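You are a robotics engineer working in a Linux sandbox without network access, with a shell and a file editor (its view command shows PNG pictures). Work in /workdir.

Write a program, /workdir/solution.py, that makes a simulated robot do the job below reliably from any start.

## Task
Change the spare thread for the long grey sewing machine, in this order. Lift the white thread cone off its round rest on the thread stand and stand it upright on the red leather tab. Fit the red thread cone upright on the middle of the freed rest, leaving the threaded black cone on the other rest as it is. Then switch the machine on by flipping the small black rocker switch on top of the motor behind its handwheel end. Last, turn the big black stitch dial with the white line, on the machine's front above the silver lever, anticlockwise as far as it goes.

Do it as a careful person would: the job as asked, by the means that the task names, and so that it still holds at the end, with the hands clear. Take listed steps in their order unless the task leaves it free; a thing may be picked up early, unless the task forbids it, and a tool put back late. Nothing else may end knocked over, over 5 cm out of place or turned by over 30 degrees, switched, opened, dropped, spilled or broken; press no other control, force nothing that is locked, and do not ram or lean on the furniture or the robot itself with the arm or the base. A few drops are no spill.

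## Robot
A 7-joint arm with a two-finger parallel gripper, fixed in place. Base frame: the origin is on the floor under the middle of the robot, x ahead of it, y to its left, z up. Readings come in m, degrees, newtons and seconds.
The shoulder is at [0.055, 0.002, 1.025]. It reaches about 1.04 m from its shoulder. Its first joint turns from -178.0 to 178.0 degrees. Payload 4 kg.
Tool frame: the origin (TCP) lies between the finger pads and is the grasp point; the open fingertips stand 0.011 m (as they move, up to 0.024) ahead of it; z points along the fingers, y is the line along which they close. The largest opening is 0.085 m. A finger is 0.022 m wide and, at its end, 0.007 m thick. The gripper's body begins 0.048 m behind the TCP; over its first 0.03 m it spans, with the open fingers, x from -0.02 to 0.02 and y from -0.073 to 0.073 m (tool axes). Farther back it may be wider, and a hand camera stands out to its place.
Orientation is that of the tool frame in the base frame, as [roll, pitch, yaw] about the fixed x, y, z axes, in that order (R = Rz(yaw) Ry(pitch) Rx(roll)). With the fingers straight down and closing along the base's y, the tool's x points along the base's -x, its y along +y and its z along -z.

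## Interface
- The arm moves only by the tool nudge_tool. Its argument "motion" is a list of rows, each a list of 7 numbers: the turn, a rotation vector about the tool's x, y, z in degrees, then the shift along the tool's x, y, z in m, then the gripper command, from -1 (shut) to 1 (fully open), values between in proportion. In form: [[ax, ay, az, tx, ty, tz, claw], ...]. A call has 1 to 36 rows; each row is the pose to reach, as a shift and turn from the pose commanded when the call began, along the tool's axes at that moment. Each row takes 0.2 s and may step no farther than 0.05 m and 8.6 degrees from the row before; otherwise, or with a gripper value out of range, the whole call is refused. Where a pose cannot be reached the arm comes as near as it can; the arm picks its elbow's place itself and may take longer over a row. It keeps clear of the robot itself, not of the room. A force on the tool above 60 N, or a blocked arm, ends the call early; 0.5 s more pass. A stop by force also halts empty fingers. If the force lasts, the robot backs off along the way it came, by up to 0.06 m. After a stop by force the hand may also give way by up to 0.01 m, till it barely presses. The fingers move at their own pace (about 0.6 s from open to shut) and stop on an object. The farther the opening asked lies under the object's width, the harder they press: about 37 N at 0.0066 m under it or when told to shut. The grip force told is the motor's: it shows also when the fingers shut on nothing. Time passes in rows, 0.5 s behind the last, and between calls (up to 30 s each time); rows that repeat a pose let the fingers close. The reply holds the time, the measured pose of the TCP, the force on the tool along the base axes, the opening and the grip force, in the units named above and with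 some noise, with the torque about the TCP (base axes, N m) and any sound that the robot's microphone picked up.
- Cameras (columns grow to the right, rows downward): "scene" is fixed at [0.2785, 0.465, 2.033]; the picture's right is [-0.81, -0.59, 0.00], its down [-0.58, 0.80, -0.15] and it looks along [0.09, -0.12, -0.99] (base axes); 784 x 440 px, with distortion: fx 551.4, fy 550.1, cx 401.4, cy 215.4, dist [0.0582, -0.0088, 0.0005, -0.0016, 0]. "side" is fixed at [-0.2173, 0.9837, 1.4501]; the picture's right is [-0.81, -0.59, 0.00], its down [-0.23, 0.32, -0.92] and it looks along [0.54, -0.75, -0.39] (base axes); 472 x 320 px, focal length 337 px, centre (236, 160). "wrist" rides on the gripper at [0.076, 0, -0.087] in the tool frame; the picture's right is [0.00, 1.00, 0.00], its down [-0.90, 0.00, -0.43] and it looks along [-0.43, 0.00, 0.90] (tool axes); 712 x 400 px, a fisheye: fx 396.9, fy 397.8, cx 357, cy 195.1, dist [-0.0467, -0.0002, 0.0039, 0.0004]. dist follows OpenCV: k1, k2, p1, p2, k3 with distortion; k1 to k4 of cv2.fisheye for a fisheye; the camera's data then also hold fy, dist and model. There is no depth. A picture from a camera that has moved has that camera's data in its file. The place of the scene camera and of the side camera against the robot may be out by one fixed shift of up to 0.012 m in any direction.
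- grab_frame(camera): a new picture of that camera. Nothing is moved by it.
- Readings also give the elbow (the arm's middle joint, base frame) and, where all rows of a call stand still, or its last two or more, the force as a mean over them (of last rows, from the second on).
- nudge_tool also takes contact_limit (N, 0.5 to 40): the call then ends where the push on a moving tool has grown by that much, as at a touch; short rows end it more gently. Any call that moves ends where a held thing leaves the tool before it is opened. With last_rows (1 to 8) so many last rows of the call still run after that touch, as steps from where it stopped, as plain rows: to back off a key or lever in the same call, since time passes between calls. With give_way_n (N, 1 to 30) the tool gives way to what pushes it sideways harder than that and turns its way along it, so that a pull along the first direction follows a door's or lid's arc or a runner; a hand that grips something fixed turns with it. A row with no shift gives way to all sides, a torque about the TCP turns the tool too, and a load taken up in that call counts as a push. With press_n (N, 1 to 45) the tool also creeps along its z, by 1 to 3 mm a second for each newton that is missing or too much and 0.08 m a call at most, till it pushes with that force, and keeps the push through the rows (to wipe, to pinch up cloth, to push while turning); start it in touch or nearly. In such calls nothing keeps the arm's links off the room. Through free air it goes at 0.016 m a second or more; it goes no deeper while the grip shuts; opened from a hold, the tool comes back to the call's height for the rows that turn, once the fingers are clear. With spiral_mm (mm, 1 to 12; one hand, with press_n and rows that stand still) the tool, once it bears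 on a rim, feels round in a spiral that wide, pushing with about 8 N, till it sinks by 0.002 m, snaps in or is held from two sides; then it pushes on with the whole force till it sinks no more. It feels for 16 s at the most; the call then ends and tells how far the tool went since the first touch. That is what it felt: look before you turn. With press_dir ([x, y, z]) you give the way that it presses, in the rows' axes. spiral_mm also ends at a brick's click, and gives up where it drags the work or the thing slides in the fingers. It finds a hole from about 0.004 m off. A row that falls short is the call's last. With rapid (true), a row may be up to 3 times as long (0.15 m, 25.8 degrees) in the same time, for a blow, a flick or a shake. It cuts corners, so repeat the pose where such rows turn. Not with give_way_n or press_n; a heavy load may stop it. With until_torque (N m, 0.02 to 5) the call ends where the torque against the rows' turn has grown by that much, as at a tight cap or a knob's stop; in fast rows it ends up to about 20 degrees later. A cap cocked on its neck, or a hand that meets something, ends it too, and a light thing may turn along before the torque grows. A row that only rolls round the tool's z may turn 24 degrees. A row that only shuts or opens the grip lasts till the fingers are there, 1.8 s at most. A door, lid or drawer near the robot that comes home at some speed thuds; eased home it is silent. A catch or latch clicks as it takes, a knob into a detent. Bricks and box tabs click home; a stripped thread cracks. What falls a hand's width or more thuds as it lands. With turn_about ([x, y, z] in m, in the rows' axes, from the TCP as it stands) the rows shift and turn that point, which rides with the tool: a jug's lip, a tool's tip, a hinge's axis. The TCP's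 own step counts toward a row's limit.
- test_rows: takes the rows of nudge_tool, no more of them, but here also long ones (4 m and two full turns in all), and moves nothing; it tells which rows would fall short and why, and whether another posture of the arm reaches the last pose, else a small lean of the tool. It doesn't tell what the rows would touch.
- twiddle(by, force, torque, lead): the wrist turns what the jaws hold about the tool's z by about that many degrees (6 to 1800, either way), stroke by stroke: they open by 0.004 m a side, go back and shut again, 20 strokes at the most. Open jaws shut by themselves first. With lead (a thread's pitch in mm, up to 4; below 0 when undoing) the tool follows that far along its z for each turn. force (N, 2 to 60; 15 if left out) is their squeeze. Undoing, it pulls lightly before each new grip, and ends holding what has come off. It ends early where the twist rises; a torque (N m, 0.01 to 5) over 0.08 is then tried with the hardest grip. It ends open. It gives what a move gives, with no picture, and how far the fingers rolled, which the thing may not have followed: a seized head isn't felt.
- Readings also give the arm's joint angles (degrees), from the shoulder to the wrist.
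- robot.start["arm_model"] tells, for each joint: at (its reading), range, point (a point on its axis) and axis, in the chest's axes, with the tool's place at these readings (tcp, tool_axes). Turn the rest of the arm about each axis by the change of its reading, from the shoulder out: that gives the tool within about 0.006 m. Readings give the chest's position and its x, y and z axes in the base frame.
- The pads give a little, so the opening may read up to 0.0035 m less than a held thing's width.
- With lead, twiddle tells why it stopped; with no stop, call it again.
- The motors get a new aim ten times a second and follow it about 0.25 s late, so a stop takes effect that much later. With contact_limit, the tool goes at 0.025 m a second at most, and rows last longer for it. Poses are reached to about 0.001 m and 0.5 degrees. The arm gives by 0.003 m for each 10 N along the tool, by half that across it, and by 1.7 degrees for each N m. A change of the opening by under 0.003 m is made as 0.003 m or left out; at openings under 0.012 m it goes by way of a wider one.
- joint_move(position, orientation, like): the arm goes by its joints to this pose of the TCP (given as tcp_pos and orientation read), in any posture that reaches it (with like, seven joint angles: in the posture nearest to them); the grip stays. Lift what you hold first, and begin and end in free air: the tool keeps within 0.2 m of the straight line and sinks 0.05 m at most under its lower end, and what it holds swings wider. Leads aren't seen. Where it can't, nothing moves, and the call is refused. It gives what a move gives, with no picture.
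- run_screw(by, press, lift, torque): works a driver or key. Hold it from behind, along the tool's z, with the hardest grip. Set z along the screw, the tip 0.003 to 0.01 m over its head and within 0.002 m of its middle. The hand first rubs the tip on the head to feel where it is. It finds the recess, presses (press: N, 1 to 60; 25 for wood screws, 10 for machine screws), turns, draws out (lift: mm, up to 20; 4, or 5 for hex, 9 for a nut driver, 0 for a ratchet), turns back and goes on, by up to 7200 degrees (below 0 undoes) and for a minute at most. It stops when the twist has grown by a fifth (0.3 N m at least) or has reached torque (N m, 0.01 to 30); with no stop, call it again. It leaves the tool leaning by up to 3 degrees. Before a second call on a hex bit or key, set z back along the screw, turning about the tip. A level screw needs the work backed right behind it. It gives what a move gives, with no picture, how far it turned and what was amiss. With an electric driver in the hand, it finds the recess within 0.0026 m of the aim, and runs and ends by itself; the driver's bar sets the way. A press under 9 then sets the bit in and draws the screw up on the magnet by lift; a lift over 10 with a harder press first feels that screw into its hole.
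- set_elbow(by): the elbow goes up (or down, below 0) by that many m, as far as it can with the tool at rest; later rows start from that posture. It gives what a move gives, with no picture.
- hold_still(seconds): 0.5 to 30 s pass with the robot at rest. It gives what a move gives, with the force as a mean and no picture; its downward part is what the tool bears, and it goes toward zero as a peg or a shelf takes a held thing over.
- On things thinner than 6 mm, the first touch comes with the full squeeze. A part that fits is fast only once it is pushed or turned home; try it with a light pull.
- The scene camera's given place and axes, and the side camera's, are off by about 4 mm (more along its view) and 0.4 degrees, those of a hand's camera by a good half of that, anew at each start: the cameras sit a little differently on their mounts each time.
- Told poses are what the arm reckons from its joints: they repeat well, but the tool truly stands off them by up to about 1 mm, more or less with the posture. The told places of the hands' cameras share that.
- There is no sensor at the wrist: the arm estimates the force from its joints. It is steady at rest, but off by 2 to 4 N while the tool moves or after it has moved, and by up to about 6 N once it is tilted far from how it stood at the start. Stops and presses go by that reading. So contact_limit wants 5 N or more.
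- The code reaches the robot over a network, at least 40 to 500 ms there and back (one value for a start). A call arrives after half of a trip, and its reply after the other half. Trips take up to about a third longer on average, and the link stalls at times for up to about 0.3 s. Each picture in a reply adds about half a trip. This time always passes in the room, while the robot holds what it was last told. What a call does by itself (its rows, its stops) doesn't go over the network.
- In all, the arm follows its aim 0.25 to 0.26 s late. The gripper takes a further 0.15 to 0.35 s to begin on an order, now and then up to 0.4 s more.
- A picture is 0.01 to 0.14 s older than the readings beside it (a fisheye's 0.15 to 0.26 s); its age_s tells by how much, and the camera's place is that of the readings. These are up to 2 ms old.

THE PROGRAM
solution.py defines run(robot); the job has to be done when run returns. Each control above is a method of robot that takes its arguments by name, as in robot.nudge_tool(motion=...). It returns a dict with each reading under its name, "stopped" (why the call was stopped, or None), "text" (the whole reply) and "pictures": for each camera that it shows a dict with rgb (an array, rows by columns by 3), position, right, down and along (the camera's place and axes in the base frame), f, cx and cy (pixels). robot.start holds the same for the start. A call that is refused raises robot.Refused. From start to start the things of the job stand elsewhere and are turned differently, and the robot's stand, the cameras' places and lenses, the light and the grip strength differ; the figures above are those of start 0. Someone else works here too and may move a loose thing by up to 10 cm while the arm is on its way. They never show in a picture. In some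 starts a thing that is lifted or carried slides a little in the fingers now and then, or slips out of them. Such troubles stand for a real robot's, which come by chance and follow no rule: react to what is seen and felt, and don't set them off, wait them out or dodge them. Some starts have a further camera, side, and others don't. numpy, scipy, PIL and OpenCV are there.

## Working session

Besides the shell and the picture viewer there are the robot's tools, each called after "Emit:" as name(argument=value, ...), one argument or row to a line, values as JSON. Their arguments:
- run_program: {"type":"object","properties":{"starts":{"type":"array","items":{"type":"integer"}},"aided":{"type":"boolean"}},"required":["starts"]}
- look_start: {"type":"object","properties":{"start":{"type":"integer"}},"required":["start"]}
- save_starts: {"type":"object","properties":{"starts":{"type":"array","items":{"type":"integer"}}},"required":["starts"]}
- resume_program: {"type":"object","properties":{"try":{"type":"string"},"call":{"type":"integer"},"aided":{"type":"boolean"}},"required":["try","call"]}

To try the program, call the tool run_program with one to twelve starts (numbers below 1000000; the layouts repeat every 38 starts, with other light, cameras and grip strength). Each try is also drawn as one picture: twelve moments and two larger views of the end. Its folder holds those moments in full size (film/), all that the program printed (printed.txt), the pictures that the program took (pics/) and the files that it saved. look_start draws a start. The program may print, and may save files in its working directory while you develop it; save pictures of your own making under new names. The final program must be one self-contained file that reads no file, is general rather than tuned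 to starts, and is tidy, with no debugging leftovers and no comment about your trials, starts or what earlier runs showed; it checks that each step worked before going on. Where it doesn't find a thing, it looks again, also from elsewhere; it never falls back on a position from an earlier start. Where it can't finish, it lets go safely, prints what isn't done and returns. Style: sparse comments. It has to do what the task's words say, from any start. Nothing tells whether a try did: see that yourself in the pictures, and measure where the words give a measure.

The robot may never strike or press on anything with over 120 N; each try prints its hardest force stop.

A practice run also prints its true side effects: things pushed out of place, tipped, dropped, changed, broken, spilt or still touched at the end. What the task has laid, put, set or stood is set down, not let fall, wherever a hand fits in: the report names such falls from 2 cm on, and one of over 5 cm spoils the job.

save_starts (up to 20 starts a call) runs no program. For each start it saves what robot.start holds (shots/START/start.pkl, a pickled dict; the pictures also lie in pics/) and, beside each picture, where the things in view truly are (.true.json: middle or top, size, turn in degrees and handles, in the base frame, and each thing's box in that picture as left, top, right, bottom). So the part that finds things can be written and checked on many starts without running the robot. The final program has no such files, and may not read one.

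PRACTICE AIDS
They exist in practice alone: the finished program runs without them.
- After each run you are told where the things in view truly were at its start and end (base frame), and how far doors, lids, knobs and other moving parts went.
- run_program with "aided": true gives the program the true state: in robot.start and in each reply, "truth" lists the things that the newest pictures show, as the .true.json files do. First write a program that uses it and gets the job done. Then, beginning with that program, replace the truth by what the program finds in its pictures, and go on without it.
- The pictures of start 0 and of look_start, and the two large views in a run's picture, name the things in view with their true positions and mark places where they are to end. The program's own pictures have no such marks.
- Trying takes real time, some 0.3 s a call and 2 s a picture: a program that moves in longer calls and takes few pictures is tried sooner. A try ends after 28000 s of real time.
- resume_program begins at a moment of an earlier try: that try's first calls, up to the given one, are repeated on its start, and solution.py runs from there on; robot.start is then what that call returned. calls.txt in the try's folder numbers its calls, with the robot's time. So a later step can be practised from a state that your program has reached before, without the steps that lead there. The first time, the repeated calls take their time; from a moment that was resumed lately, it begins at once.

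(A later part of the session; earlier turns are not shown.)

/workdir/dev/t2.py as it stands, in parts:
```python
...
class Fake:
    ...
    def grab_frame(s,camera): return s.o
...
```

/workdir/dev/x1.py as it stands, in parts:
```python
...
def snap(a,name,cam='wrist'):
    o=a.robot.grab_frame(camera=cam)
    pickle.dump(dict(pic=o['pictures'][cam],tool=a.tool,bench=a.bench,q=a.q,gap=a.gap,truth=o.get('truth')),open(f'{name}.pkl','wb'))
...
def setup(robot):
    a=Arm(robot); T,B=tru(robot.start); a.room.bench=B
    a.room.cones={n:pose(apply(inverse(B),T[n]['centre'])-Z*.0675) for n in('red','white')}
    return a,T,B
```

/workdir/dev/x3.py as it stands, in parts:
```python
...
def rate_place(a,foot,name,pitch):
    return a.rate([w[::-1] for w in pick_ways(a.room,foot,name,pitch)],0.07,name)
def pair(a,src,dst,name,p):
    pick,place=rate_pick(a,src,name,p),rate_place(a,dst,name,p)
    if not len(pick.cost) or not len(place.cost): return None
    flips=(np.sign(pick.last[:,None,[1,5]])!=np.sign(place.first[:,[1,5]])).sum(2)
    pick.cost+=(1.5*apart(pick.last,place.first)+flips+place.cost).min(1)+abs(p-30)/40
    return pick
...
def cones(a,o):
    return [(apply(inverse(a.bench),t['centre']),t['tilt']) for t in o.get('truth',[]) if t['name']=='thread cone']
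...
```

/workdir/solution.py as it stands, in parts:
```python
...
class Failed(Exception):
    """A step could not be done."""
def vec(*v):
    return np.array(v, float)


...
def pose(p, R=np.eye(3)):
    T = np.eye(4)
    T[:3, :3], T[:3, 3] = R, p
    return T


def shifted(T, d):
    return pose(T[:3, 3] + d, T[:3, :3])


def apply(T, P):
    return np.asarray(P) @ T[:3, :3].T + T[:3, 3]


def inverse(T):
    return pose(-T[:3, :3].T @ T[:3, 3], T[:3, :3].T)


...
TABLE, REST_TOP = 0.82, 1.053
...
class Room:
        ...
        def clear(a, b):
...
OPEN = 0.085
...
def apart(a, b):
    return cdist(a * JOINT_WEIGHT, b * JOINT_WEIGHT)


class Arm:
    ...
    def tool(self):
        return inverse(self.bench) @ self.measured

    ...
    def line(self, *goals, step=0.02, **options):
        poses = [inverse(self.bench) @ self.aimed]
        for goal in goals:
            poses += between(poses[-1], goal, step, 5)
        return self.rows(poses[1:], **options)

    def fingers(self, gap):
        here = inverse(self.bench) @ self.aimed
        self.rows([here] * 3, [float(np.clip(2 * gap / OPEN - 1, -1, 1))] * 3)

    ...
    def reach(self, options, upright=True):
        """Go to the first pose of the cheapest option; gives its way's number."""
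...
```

```bash
cd /workdir && cat dev/common.py dev/geo.py dev/zoom.py dev/t2.py dev/m.py dev/dry.sh; cat shots/0/pics/*scene*.true.json | head -80; ls shots/0 shots/0/pics
```

```text
import pickle,json,numpy as np,cv2
def load(s): return pickle.load(open(f'/workdir/shots/{s}/start.pkl','rb'))
def things(s):
    out=[]
    for c in ('scene','side','wrist'):
        try: out+=json.load(open(f'/workdir/shots/{s}/pics/000_{c}.true.json'))['things']
        except FileNotFoundError: pass
    return out
def Rz(a):
    c,s=np.cos(a),np.sin(a); return np.array([[c,-s,0],[s,c,0],[0,0,1.]])
def truth_from(th):
    T={}
    for t in th:
        n=t['name']
        if n=='thread cone': n='white' if t['centre'][2]>1 else 'red'
        T.setdefault(n,t)
    ax=T['stitch length dial']['axis'] if 'stitch length dial' in T else None
    yaw=np.arctan2(ax[1],ax[0])
    o=np.array(T['free spool rest']['top']); o[2]=0
    return T,yaw,o
def truth(s): return truth_from(things(s))
import numpy as np, cv2
from scipy.spatial.transform import Rotation as Rot
class Cam:
    def __init__(s,pic):
        s.rgb=pic['rgb']; s.p=np.array(pic['position'],float)
        R=np.column_stack([pic['right'],pic['down'],pic['along']]); u,_,v=np.linalg.svd(R); s.R=u@v
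        s.f=np.array([pic['f'],pic.get('fy',pic['f'])]); s.c=np.array([pic['cx'],pic['cy']])
        s.model=pic.get('model'); s.d=np.array(pic.get('dist',np.zeros(5)),float)
    def proj(s,P):
        X=(np.asarray(P,float)-s.p)@s.R
        if s.model=='fisheye':
            r=np.hypot(X[...,0],X[...,1])+1e-12; t=np.arctan2(r,X[...,2]); t2=t*t; k=s.d
            uv=X[...,:2]*(t*(1+t2*(k[0]+t2*(k[1]+t2*(k[2]+t2*k[3]))))/r)[...,None]
        else:
            z=np.maximum(X[...,2],1e-3); x,y=X[...,0]/z,X[...,1]/z; r2=np.minimum(x*x+y*y,2.0); k=s.d
            g=1+r2*(k[0]+r2*(k[1]+r2*k[4]))
            uv=np.stack([x*g+2*k[2]*x*y+k[3]*(r2+2*x*x),y*g+k[2]*(r2+2*y*y)+2*k[3]*x*y],-1)
        return uv*s.f+s.c
    def ray(s,uv):
        m=(np.asarray(uv,float)-s.c)/s.f
        if s.model=='fisheye':
            rd=np.hypot(m[...,0],m[...,1])+1e-12; t=rd.copy(); k=s.d
            for _ in range(8):
                t2=t*t; t=rd/(1+t2*(k[0]+t2*(k[1]+t2*(k[2]+t2*k[3]))))
            X=np.concatenate([m*(np.sin(t)/rd)[...,None],np.cos(t)[...,None]],-1)
        else:
            x,y=m[...,0],m[...,1]; k=s.d
            for _ in range(8):
                r2=x*x+y*y; g=1+r2*(k[0]+r2*(k[1]+r2*k[4]))
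                x,y=(m[...,0]-2*k[2]*x*y-k[3]*(r2+2*x*x))/g,(m[...,1]-k[2]*(r2+2*y*y)-2*k[3]*x*y)/g
            X=np.stack([x,y,np.ones_like(x)],-1); X/=np.linalg.norm(X,axis=-1,keepdims=True)
        return X@s.R.T
    def onz(s,uv,z):
        d=s.ray(uv); return s.p+d*((z-s.p[2])/d[...,2])[...,None]
    def into(s,M,o):
        s.p=M.T@(s.p-o); s.R=M.T@s.R; return s
def tri(obs):
    A=np.zeros((3,3)); b=np.zeros(3)
    for c,uv in obs:
        d=c.ray(np.array(uv,float)); P=np.eye(3)-np.outer(d,d); A+=P; b+=P@c.p
    X=np.linalg.solve(A,b)
    return X,[np.round(c.proj(X)-uv,1).tolist() for c,uv in obs]
import sys; sys.path.insert(0,'/workdir/dev')
from common import *; from geo import *
def zoom(rgb,box=None,k=3,step=20,gamma=1.0):
    h,w=rgb.shape[:2]; x0,y0,x1,y1=box or (0,0,w,h)
    im=rgb[y0:y1,x0:x1,::-1]
    if gamma!=1: im=(255*(im/255.)**gamma).astype(np.uint8)
    im=cv2.resize(im,None,fx=k,fy=k,interpolation=cv2.INTER_CUBIC)
    for x in range(-(-x0//step)*step,x1,step):
        X=int((x-x0+.5)*k); cv2.putText(im,str(x),(X-10,10),0,.35,(0,255,255),1)
        for y in range(-(-y0//step)*step,y1,step):
            cv2.circle(im,(X,int((y-y0+.5)*k)),1,(255,0,255),-1)
    for y in range(-(-y0//step)*step,y1,step): cv2.putText(im,str(y),(0,int((y-y0+.5)*k)+3),0,.35,(0,255,255),1)
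    return im
def draw(im,cam,P,box,k,col=(0,0,255),closed=False,dots=False):
    uv=(cam.proj(np.array(P,float))-np.array(box[:2] if box else (0,0))+.5)*k-.5
    if dots:
        for u in uv: cv2.circle(im,tuple(np.round(u*16).astype(int)),24,col,-1,cv2.LINE_AA,4)
    else: cv2.polylines(im,[np.round(uv*16).astype(np.int32)],closed,col,1,cv2.LINE_AA,4)
def scam(s,c,machine=True):
    cam=Cam(load(s)['pictures'][c])
    if machine:
        T,yaw,o=truth(s); cam.into(Rz(yaw),o)
    return cam
def wcam(path):
    d=pickle.load(open(path,'rb')); B=d['bench']; return Cam(d['pic']).into(B[:3,:3],B[:3,3])
import sys,time; sys.path.insert(0,'dev'); sys.path.insert(0,'.')
import common, solution as S
from solution import *
class Fake:
    class Refused(Exception): pass
    def __init__(s,n):
        s.start=common.load(n); s.start['truth']=common.things(n); s.kin=Kinematics(s.start['arm_model'],s.start['chest position']); s.o=dict(s.start)
    def joint_move(s,position,orientation,like):
        s.o=dict(s.o,tcp_pos=position,orientation=orientation,**{'joint angles':like}); return s.o
    def hold_still(s,seconds): return s.o
    def grab_frame(s,camera): return s.o
    def nudge_tool(s,motion,**k):
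        T0=pose(s.o['tcp_pos'],Rotation.from_euler('xyz',s.o['orientation'],True).as_matrix()); q=np.radians(s.o['joint angles'])[None]
        for r in motion:
            T=T0@pose(r[3:6],Rotation.from_rotvec(r[:3],degrees=True).as_matrix()); q,_=s.kin.follow(q,T[None])
        g=(r[6]+1)/2*.085
        s.o=dict(s.o,tcp_pos=T[:3,3],orientation=Rotation.from_matrix(T[:3,:3]).as_euler('xyz',True),finger_gap=max(g,.045) if g<.01 and T[2,2]>-.9 else g,**{'joint angles':np.degrees(q[0])}); return s.o
S.snap=lambda *a:None
for n in sys.argv[1:]:
    t=time.time(); print('START',n); S.run(Fake(int(n))); print('TIME',time.time()-t)
import sys,pickle,cv2,numpy as np
run=sys.argv[1]; nc=int(sys.argv[2]); ims=[]
for n in sys.argv[3:]:
    try: im=pickle.load(open(f'{run}/{n}.pkl','rb'))['pic']['rgb'][:,:,::-1].copy()
    except FileNotFoundError: im=cv2.imread(f'{run}/{n}.png')
    k=min(1,1500/nc/712); im=cv2.resize(im,(int(712*k),int(400*k)),interpolation=cv2.INTER_AREA)
    cv2.putText(im,n,(5,20),0,.6,(0,255,255),2); ims.append(im)
while len(ims)%nc: ims.append(ims[0]*0)
cv2.imwrite('/workdir/v/a.png',np.vstack([np.hstack(ims[i:i+nc]) for i in range(0,len(ims),nc)]))
export OMP_NUM_THREADS=1 OPENBLAS_NUM_THREADS=1
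(timeout 500 python3 -u dev/t2.py $(seq 0 18) > v/f1.txt 2>&1 & timeout 500 python3 -u dev/t2.py $(seq 19 37) > v/f2.txt 2>&1; wait); cat v/f1.txt v/f2.txt | grep -E "START|pitch|way|FAIL|Error|TIME" | tr '\n' ' ' | sed 's/START/\nSTART/g'
{"time_s": 0.0, "things": [{"name": "thread cone", "centre": [0.564, 0.516, 1.12], "size": [0.066, 0.066, 0.135], "yaw": 90.0, "tilt": 0, "foot_top_z": [1.053, 1.188], "box": [225, 212, 275, 251]}, {"name": "leather tab", "centre": [0.076, 0.313, 0.821], "size": [0.06, 0.11, 0.003], "yaw": -74.0, "tilt": 0, "foot_top_z": [0.82, 0.823], "box": [492, 281, 546, 323]}, {"name": "thread cone", "centre": [0.3, 0.141, 0.887], "size": [0.066, 0.066, 0.135], "yaw": 169.0, "tilt": 0, "foot_top_z": [0.82, 0.955], "box": [464, 159, 497, 194]}, {"name": "free spool rest", "top": [0.564, 0.516, 1.053], "size": [0.08, 0.08], "yaw": 90.0}, {"name": "machine power switch", "centre": [0.393, 0.457, 1.015], "moves": "turns", "axis": [0.0, 1.0, 0.0], "pivot": [0.393, 0.457, 1.013], "now": -12.0, "shut_open": [-12.0, 12.0], "box": [348, 258, 361, 269]}, {"name": "stitch length dial", "centre": [0.248, 0.525, 0.925], "handles": [[0.248, 0.525, 0.925]], "moves": "turns", "axis": [1.0, 0.0, 0.0], "pivot": [0.257, 0.525, 0.925], "now": 60.0, "shut_open": [0.0, 120.0], "box": [384, 323, 408, 351]}, {"name": "handwheel", "centre": [0.312, 0.338, 0.984], "handles": [[0.312, 0.325, 0.984]], "moves": "turns", "axis": [0.0, 1.0, 0.0], "pivot": [0.312, 0.341, 0.984], "now": 0.0, "shut_open": [0.0, 360.0], "box": [399, 211, 457, 269]}, {"name": "threaded cone", "centre": [0.63, 0.34, 1.121], "size": [0.066, 0.066, 0.136], "yaw": 90.0, "tilt": 0, "foot_top_z": [1.053, 1.189], "box": [260, 101, 306, 152]}]}shots/0:
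pics
start.pkl

shots/0/pics:
000_scene.json
000_scene.png
000_scene.true.json
000_side.json
000_side.png
000_side.true.json
000_wrist.json
000_wrist.png
000_wrist.true.json
```

View /workdir/start0/pics/000_scene.png

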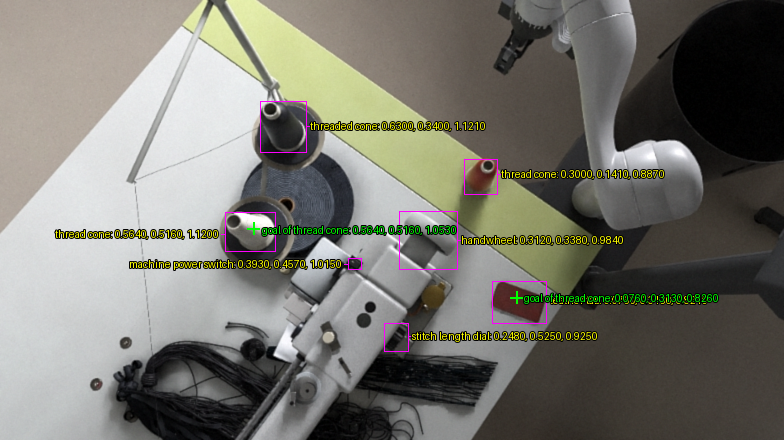

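```bash
cd /workdir && cat runs/005_start3/printed.txt | cut -c1-260; cat runs/005_start3/calls.txt | cut -c1-150 | head -60; python3 dev/m.py runs/005_start3 3 white_pre white_shut white_lift red_pre red_shut red_over
```

```text
pitch {20: 6.5, 30: 6.0, 40: 6.4, 50: 8.4}
pre t 10.0 [-0.061  -0.0616  1.1874] F [ 0.5  0.2 -1.1] M [ 0.23 -0.47 -0.21] gap 0.0851 0.0 q [  5.  21. -51.  92.  53.  19. -41.] None []
[(array([0.  , 0.  , 1.12]), 0), (array([-0.2  , -0.286,  0.887]), 0)]
at t 12.4 [-0.0002  0.0004  1.1372] F [-1.3  0.2 -0.7] M [ 0.14 -0.58 -0.39] gap 0.0851 0.1 q [ 19.  33. -38.  81.  61.  18. -46.] None ["joints allow a turn about the tool's z of: [230.0, -230.0]"]
shut t 14.8 [-0.0005  0.0001  1.1374] F [-1.2  0.3 -0.4] M [ 0.19 -0.58 -0.31] gap 0.0431 39.7 q [ 19.  32. -38.  81.  61.  18. -47.] None ['mean force: [-1.33, 0.07, -0.42]', "joints allow a turn about the tool's z of: [230.0, -230.0]"]
lifted t 18.5 [-0.0002  0.0002  1.2369] F [ 0.1  0.5 -4.1] M [ 0.44 -0.61 -0.22] gap 0.0341 36.6 q [ 14.  33. -53.  67.  51.  36. -30.] None ["joints allow a turn about the tool's z of: [210.0, -210.0]"]
[(array([0.001, 0.001, 1.176]), 1), (array([-0.2  , -0.286,  0.887]), 0)]
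DBG jm 27.3 [-19.  70. -95. 112.  11.  72.  83.] [  5.1  -5.2  -6.8  -8.8  -0.2 -10.1 -17.2] the held thing left the tool; the commanded pose is now the measured one
over t 29.0 [-0.4672 -0.2735  1.0082] F [-3.1 -0.4 -0.7] M [ 0.29 -0.4  -0.48] gap 0.0 31.8 q [-30.  69. -98. 121.  10.  60.  77.] None ['heard: thud']
low t 31.8 [-0.4673 -0.2727  0.9228] F [-4.5 -0.2  0.5] M [ 0.04 -0.67 -0.4 ] gap 0.0 32.3 q [-27.  76. -86. 125.  20.  53.  81.] None ["joints allow a turn about the tool's z of: [350.0, -160.0]"]
[(array([-0.616, -0.025,  0.023]), 97), (array([-0.2  , -0.286,  0.887]), 0)]
touch t 37.8 [-0.4673 -0.2723  0.9   ] F [-3.9  0.2  1.6] M [-0.06 -0.82 -0.36] gap 0.0 32.0 q [-27.  78. -83. 126.  23.  51.  82.] None ["joints allow a turn about the tool's z of: [360.0, -150.0]"]
open t 39.7 [-0.4673 -0.2723  0.9   ] F [-3.8  0.1  1.7] M [-0.05 -0.79 -0.34] gap 0.07 0.0 q [-27.  78. -83. 126.  23.  51.  82.] None ['mean force: [-3.85, 0.15, 1.64]', "joints allow a turn about the tool's z of: [360.0, -150.0]"]
back t 41.6 [-0.3913 -0.3165  0.9579] F [-3.6 -1.3 -0.9] M [ 0.11 -0.51 -0.67] gap 0.07 0.0 q [-35.  75. -90. 112.  16.  72.  86.] None ["joints allow a turn about the tool's z of: [360.0, -150.0]"]
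pitch {20: 4.7, 30: 4.1, 40: 4.4, 50: 6.9}
pre t 48.7 [-0.1563 -0.3614  0.9541] F [-3.8 -0.1  0. ] M [ 0.18 -0.7  -0.8 ] gap 0.0847 0.0 q [-42.  78. -85.  84.  16.  79.  88.] None []
[(array([-0.616, -0.025,  0.023]), 97), (array([-0.2  , -0.286,  0.887]), 0)]
at t 51.1 [-0.1999 -0.2854  0.9043] F [-2.8 -0.9 -0.1] M [ 0.25 -0.59 -0.69] gap 0.0847 0.0 q [-38.  80. -81.  97.  19.  62.  85.] None ["joints allow a turn about the tool's z of: [330.0, -130.0]"]
shut t 53.4 [-0.2001 -0.2856  0.9044] F [-3.6 -0.3 -0.1] M [ 0.22 -0.67 -0.62] gap 0.048 39.7 q [-38.  80. -81.  97.  20.  62.  85.] None ['mean force: [-3.51, -0.49, -0.01]', "joints allow a turn about the tool's z of: [330.0, -130.0]"]
lifted t 56.5 [-0.1999 -0.2855  0.9927] F [-3.6 -1.2  0. ] M [ 0.2  -0.63 -0.59] gap 0.0372 0.0 q [-39.  72. -88.  94.  14.  67.  80.] stopped in row 12: the held thing left the tool; the commanded pose is now the measured one ["joints allow a turn about the t
[(array([-0.616, -0.025,  0.023]), 97), (array([-0.195, -0.283,  0.887]), 0)]
over t 65.9 [-0.0002  0.0001  1.2387] F [-1.1  0.9 -1.6] M [ 0.32 -0.52 -0.53] gap 0.0 28.8 q [  8.  52. -95.  66.  92.  60. -41.] None []
low t 68.4 [0.0004 0.0001 1.1527] F [-0.3 -0.5  1. ] M [ 0.04 -0.02 -0.11] gap 0.0 28.5 q [  5.  56. -91.  79. 101.  54. -53.] None ["joints allow a turn about the tool's z of: [170.0, -230.0]"]
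[(array([-0.616, -0.025,  0.023]), 97), (array([-0.195, -0.283,  0.887]), 0)]
touch t 74.2 [0.0006 0.0001 1.1338] F [-0.1  1.4  3.9] M [ 0.19 -0.43 -0.54] gap 0.0 28.6 q [  4.  57. -90.  81. 104.  53. -57.] None ["joints allow a turn about the tool's z of: [170.0, -230.0]"]
open t 76.5 [0.0005 0.0001 1.1336] F [-1.5  1.  -1. ] M [ 0.14 -0.42 -0.61] gap 0.0708 0.1 q [  4.  57. -90.  81. 104.  53. -57.] None ['mean force: [-1.19, 1.09, -0.95]', "joints allow a turn about the tool's z of: [170.0, -230.0]"]
back t 78.4 [-0.0611 -0.0614  1.1874] F [ 0.7  0.5 -1.3] M [ 0.22 -0.38 -0.27] gap 0.0708 0.0 q [ -6.  49. -98.  92.  97.  56. -59.] None ["joints allow a turn about the tool's z of: [120.0, -230.0]"]
switch way 0 0 0
over t 87.2 [-0.163  -0.0591  1.1062] F [-0.6  1.5 -1. ] M [-0.08 -0.34 -0.08] gap 0.0 30.8 q [ 36.  41. -55.  53.  52.  94. -75.] None []
near t 88.7 [-0.1624 -0.0589  1.0483] F [0.3 0.3 0.1] M [ 0.08 -0.21 -0.03] gap 0.0 31.0 q [ 34.  42. -54.  63.  52.  86. -80.] None ["joints allow a turn about the tool's z of: [100.0, -260.0]"]
0 0.0023 [-0.1  0.6 -0.4] ["joints allow a turn about the tool's z of: [100.0, -260.0]"]
1 0.001 [-0.1  1.3  0.1] ["joints allow a turn about the tool's z of: [100.0, -260.0]"]
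2 0.0001 [-0.4  1.3  1.4] ["joints allow a turn about the tool's z of: [100.0, -260.0]"]
3 0.0001 [-0.1  1.3  2.8] ["joints allow a turn about the tool's z of: [100.0, -260.0]"]
4 0.0001 [0.2 1.1 4.8] ["joints allow a turn about the tool's z of: [100.0, -260.0]"]
5 -0.0 [0.2 1.  6. ] ["joints allow a turn about the tool's z of: [100.0, -260.0]"]
6 -0.0 [0.1 1.  6.1] ["joints allow a turn about the tool's z of: [100.0, -260.0]"]
7 -0.0 [0.1 0.8 7.7] ["joints allow a turn about the tool's z of: [100.0, -260.0]"]
8 -0.0026 [ 1.  -0.4  5.3] ["joints allow a turn about the tool's z of: [100.0, -260.0]", 'heard: click']
9 -0.0025 [1.7 0.  6.2] ["joints allow a turn about the tool's z of: [100.0, -260.0]"]
10 -0.0025 [ 1.6 -0.1  7.6] ["joints allow a turn about the tool's z of: [100.0, -260.0]"]
11 -0.0025 [ 0. -1.  9.] ["joints allow a turn about the tool's z of: [100.0, -260.0]"]
12 -0.0026 [ 0.1 -1.2 10.4] ["joints allow a turn about the tool's z of: [100.0, -260.0]"]
13 -0.0026 [-0.1 -1.4 11.7] ["joints allow a turn about the tool's z of: [100.0, -260.0]"]
[{'name': 'machine power switch', 'centre': [0.443, 0.457, 1.015], 'moves': 'turns', 'axis': [0.0, 1.0, 0.0], 'pivot': [0.443, 0.457, 1.013], 'now': 12.0, 'shut_open': [-12.0, 12.0]}]
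dial ways 74
dial way (30, 180, 50)
pre t 112.9 [-0.3932 -0.0238  0.9528] F [-0.3 -0.2 -0.4] M [ 0.18 -0.3  -0.19] gap 0.0719 0.1 q [ 86.  45. -29. 117.  96.  88. -30.] None []
at t 115.4 [-0.3321  0.0023  0.9296] F [ 0.8 -0.9 -1.9] M [ 0.3  -0.58 -0.04] gap 0.0719 0.2 q [ 80.  48. -24. 115. 105.  83. -29.] None ["joints allow a turn about the tool's z of: [150.0, -200.0]"]
shut t 117.5 [-0.3324  0.0026  0.9304] F [ 0.8  0.2 -0.9] M [ 0.21 -0.63 -0.05] gap 0.0552 19.4 q [ 80.  48. -24. 115. 105.  83. -30.] None ['mean force: [0.76, -0.22, -0.98]', "joints allow a turn about the tool's z of: [150.0, -200.0]"]
turn 6 t 118.8 [-0.3322  0.0031  0.931 ] F [-0.3  0.6 -0.9] M [ 0.01 -0.66 -0.18] gap 0.0552 19.3 q [ 79.  47. -25. 112. 101.  81. -20.] None ["joints allow a turn about the tool's z of: [160.0, -190.0]"]
turn 12 t 120.1 [-0.3323  0.0036  0.9316] F [ 0.9  0.5 -0.9] M [ 0.13 -0.3  -0.22] gap 0.0552 19.1 q [ 79.  46. -26. 110.  98.  80. -11.] None ["joints allow a turn about the tool's z of: [160.0, -180.0]"]
turn 18 t 121.4 [-0.3324  0.0045  0.9322] F [ 0.5  0.  -2.3] M [ 0.22 -0.36 -0.18] gap 0.0552 19.3 q [ 79.  46. -26. 107.  94.  80.  -2.] None ["joints allow a turn about the tool's z of: [170.0, -170.0]"]
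turn 24 t 122.7 [-0.3323  0.0051  0.9325] F [ 0.6  0.9 -0.7] M [ 0.11 -0.18 -0.5 ] gap 0.0552 19.2 q [ 79.  46. -26. 104.  91.  80.   6.] None ["joints allow a turn about the tool's z of: [180.0, -160.0]"]
turn 30 t 124.1 [-0.3321  0.0059  0.9329] F [ 0.4 -0.9 -1.4] M [ 0.45 -0.58  0.18] gap 0.0552 19.3 q [ 79.  47. -27. 100.  88.  81.  15.] None ["joints allow a turn about the tool's z of: [190.0, -160.0]"]
turn 36 t 125.3 [-0.3323  0.0068  0.9331] F [ 0.6  0.2 -2. ] M [ 0.09 -0.47  0.4 ] gap 0.0552 18.7 q [ 79.  48. -27.  97.  84.  83.  23.] None ["joints allow a turn about the tool's z of: [200.0, -150.0]"]
turn 42 t 126.7 [-0.3323  0.0076  0.9333] F [-0.1  2.6 -1.1] M [ 0.2  -0.42 -0.07] gap 0.0548 19.0 q [ 79.  48. -27.  93.  82.  84.  31.] None ["joints allow a turn about the tool's z of: [210.0, -140.0]"]
turn 48 t 127.9 [-0.3325  0.0087  0.9334] F [ 1.1  3.8 -2.4] M [ 0.21 -0.47  0.18] gap 0.0548 18.6 q [ 79.  50. -27.  89.  80.  87.  39.] None ["joints allow a turn about the tool's z of: [220.0, -130.0]"]
turn 54 t 129.2 [-0.3323  0.0095  0.9334] F [ 0.8  3.2 -2. ] M [ 0.19 -0.42  0.28] gap 0.0548 18.9 q [ 80.  52. -27.  86.  78.  90.  47.] None ["joints allow a turn about the tool's z of: [230.0, -130.0]"]
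turn 60 t 130.5 [-0.3322  0.0105  0.9332] F [ 1.3  3.2 -2.9] M [ 0.15 -0.07  0.07] gap 0.0548 18.7 q [ 80.  53. -27.  82.  76.  92.  54.] None ["joints allow a turn about the tool's z of: [240.0, -120.0]"]
turn 66 t 132.7 [-0.3327  0.0113  0.9338] F [1.2 3.5 0.3] M [ 0.45 -0.1   0.12] gap 0.0539 18.8 q [ 81.  55. -26.  77.  75.  95.  61.] None ["joints allow a turn about the tool's z of: [240.0, -110.0]"]
turn 72 t 133.9 [-0.3325  0.0116  0.9331] F [-0.1  1.6 -1.5] M [ 0.1  -0.26 -0.01] gap 0.0548 21.7 q [ 81.  56. -26.  76.  74.  96.  62.] stopped in row 3: the torque grew by the amount asked; the commanded pose is now the measured one ["joints allow a turn ab
1 0.1 s grab_frame
2 1.3 s grab_frame
3 5.8 s joint_move
4 10.0 s joint_move
5 10.1 s grab_frame
6 10.4 s grab_frame
7 12.4 s nudge_tool
8 14.8 s nudge_tool
9 15.0 s grab_frame
10 18.5 s nudge_tool
11 18.7 s grab_frame
12 19.0 s grab_frame
13 19.2 s grab_frame
14 22.5 s joint_move
15 25.4 s joint_move
16 27.3 s joint_move
17 29.0 s joint_move
18 29.1 s grab_frame
19 29.4 s grab_frame
20 31.8 s nudge_tool
21 32.0 s grab_frame
22 32.2 s grab_frame
23 37.8 s nudge_tool
24 39.7 s nudge_tool
25 41.6 s nudge_tool
26 41.7 s grab_frame
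27 43.5 s nudge_tool
28 46.1 s joint_move
29 47.5 s joint_move
30 48.7 s joint_move
31 48.9 s grab_frame
32 49.1 s grab_frame
33 51.1 s nudge_tool
34 53.4 s nudge_tool
35 53.6 s grab_frame
36 56.5 s nudge_tool
37 56.7 s grab_frame
38 56.9 s grab_frame
39 60.5 s joint_move
40 63.1 s joint_move
41 65.9 s joint_move
42 66.1 s grab_frame
43 68.4 s nudge_tool
44 68.6 s grab_frame
45 68.9 s grab_frame
46 74.2 s nudge_tool
47 76.5 s nudge_tool
48 78.4 s nudge_tool
49 78.6 s grab_frame
50 80.3 s nudge_tool
51 82.2 s nudge_tool
52 85.1 s joint_move
53 87.2 s joint_move
54 87.3 s grab_frame
55 88.7 s nudge_tool
56 88.9 s grab_frame
57 89.9 s nudge_tool
58 90.7 s nudge_tool
59 91.6 s nudge_tool
60 92.5 s nudge_tool
```

View /workdir/v/a.png

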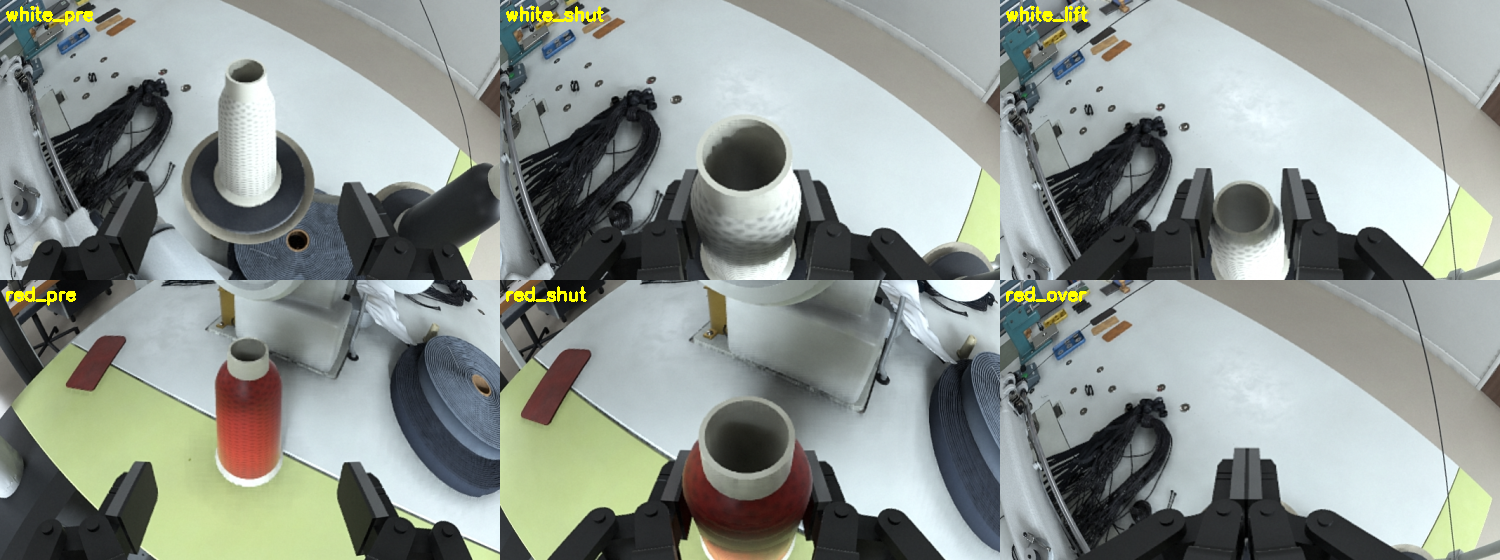

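```bash
cd /workdir && cat > dev/x5.py <<'EOF'
def grip_height(pitch): return {20:.05,30:.055,40:.075,50:.093,60:.093}[pitch]
GL=[]
def wrap(robot):
    class W:
        def __getattr__(s,n):
            f=getattr(robot,n)
            if n not in('nudge_tool','joint_move'): return f
            def g(**k):
                o=f(**k)
                if o['grasp_force']>5 or (GL and GL[-1][3]>5): GL.append((n[0],o['time'],round(o['finger_gap']*1000,1),o['grasp_force'],round(o['tcp_pos'][2],3),(o['stopped'] or '')[:45],'thud' in o['text']))
                return o
            return g
    return W()
def transfer(a,name,dst):
    src=a.room.cones[name][:3,3]
    res={}
    for p in (20,30,40,50):
        o=pair(a,src,dst(),name,p)
        if o: res[p]=(o.cost+apart(o.first,[a.q])[:,0]).min()+(p>30)*3
    pitch=min(res,key=res.get)
    o=pair(a,src,dst(),name,pitch); w=o.ways[a.reach(o)]
    o=a.robot.grab_frame(camera='scene')
    new=min((c for c,_ in cones(a,o)),key=lambda c:np.linalg.norm(c-src-.0675*Z))-.0675*Z
    if .005<np.linalg.norm(new-src)<.15:
        print('MOVED',new-src); src=new; a.room.cones[name]=pose(src)
        o=pair(a,src,dst(),name,pitch); w=o.ways[a.reach(o)]
    a.line(w[2]); a.fingers(0); g0=a.gap
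    a.held=inverse(a.tool)@pose(src); del a.room.cones[name]
    for T in w[3:]:
        if a.line(T,step=.01): raise Failed('lost')
    d=dst()
    o=rate_place(a,d,name,pitch); w=o.ways[a.reach(o)]
    if a.gap<.01: raise Failed('lost')
    if np.linalg.norm(dst()-d)>.005:
        print('DST MOVED',dst()-d); d=dst(); o=rate_place(a,d,name,pitch); w=o.ways[a.reach(o)]
    if abs(a.gap-g0)>.001: snap(a,name+'_over'); print(name,'slid',cones(a,a.robot.grab_frame(camera='wrist')),a.tool[:3,3])
    a.line(*w[1:5],shifted(w[5],-.008*Z),step=.005,contact_limit=6)
    print(name,'pitch',pitch,'touch',round(a.tool[2,3]-w[5][2,3],4))
    T=a.tool
    a.fingers(.07); a.held=None; a.room.cones[name]=pose(d)
    a.line(shifted(T,-.1*T[:3,2])); a.fingers(OPEN)
def run(robot):
    a,T,B=setup(wrap(robot))
    def tab():
        for t in robot.grab_frame(camera='scene')['truth']:
            if t['name']=='leather tab': T['leather tab']=t
        return apply(inverse(B),T['leather tab']['centre'])*vec(1,1,0)+.823*Z
    for f in (lambda:transfer(a,'white',tab),lambda:transfer(a,'red',lambda:REST_TOP*Z)):
        try: f()
        except Failed as e: print('FAILED',e); break
        finally:
            print(' '.join(f"{n}{t}:{g}/{z}{' '+s if s else ''}{' THUD' if h else ''}" for n,t,g,F,z,s,h in GL)); GL.clear()
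EOF
cat src/[a-d]*.py dev/x1.py dev/x3.py dev/x5.py > solution.py; python3 dev/t2.py 0 2>&1 | tail -8
```

```text
START 0
white pitch 30 touch -0.008

red pitch 30 touch -0.008

TIME 7.327749490737915
```

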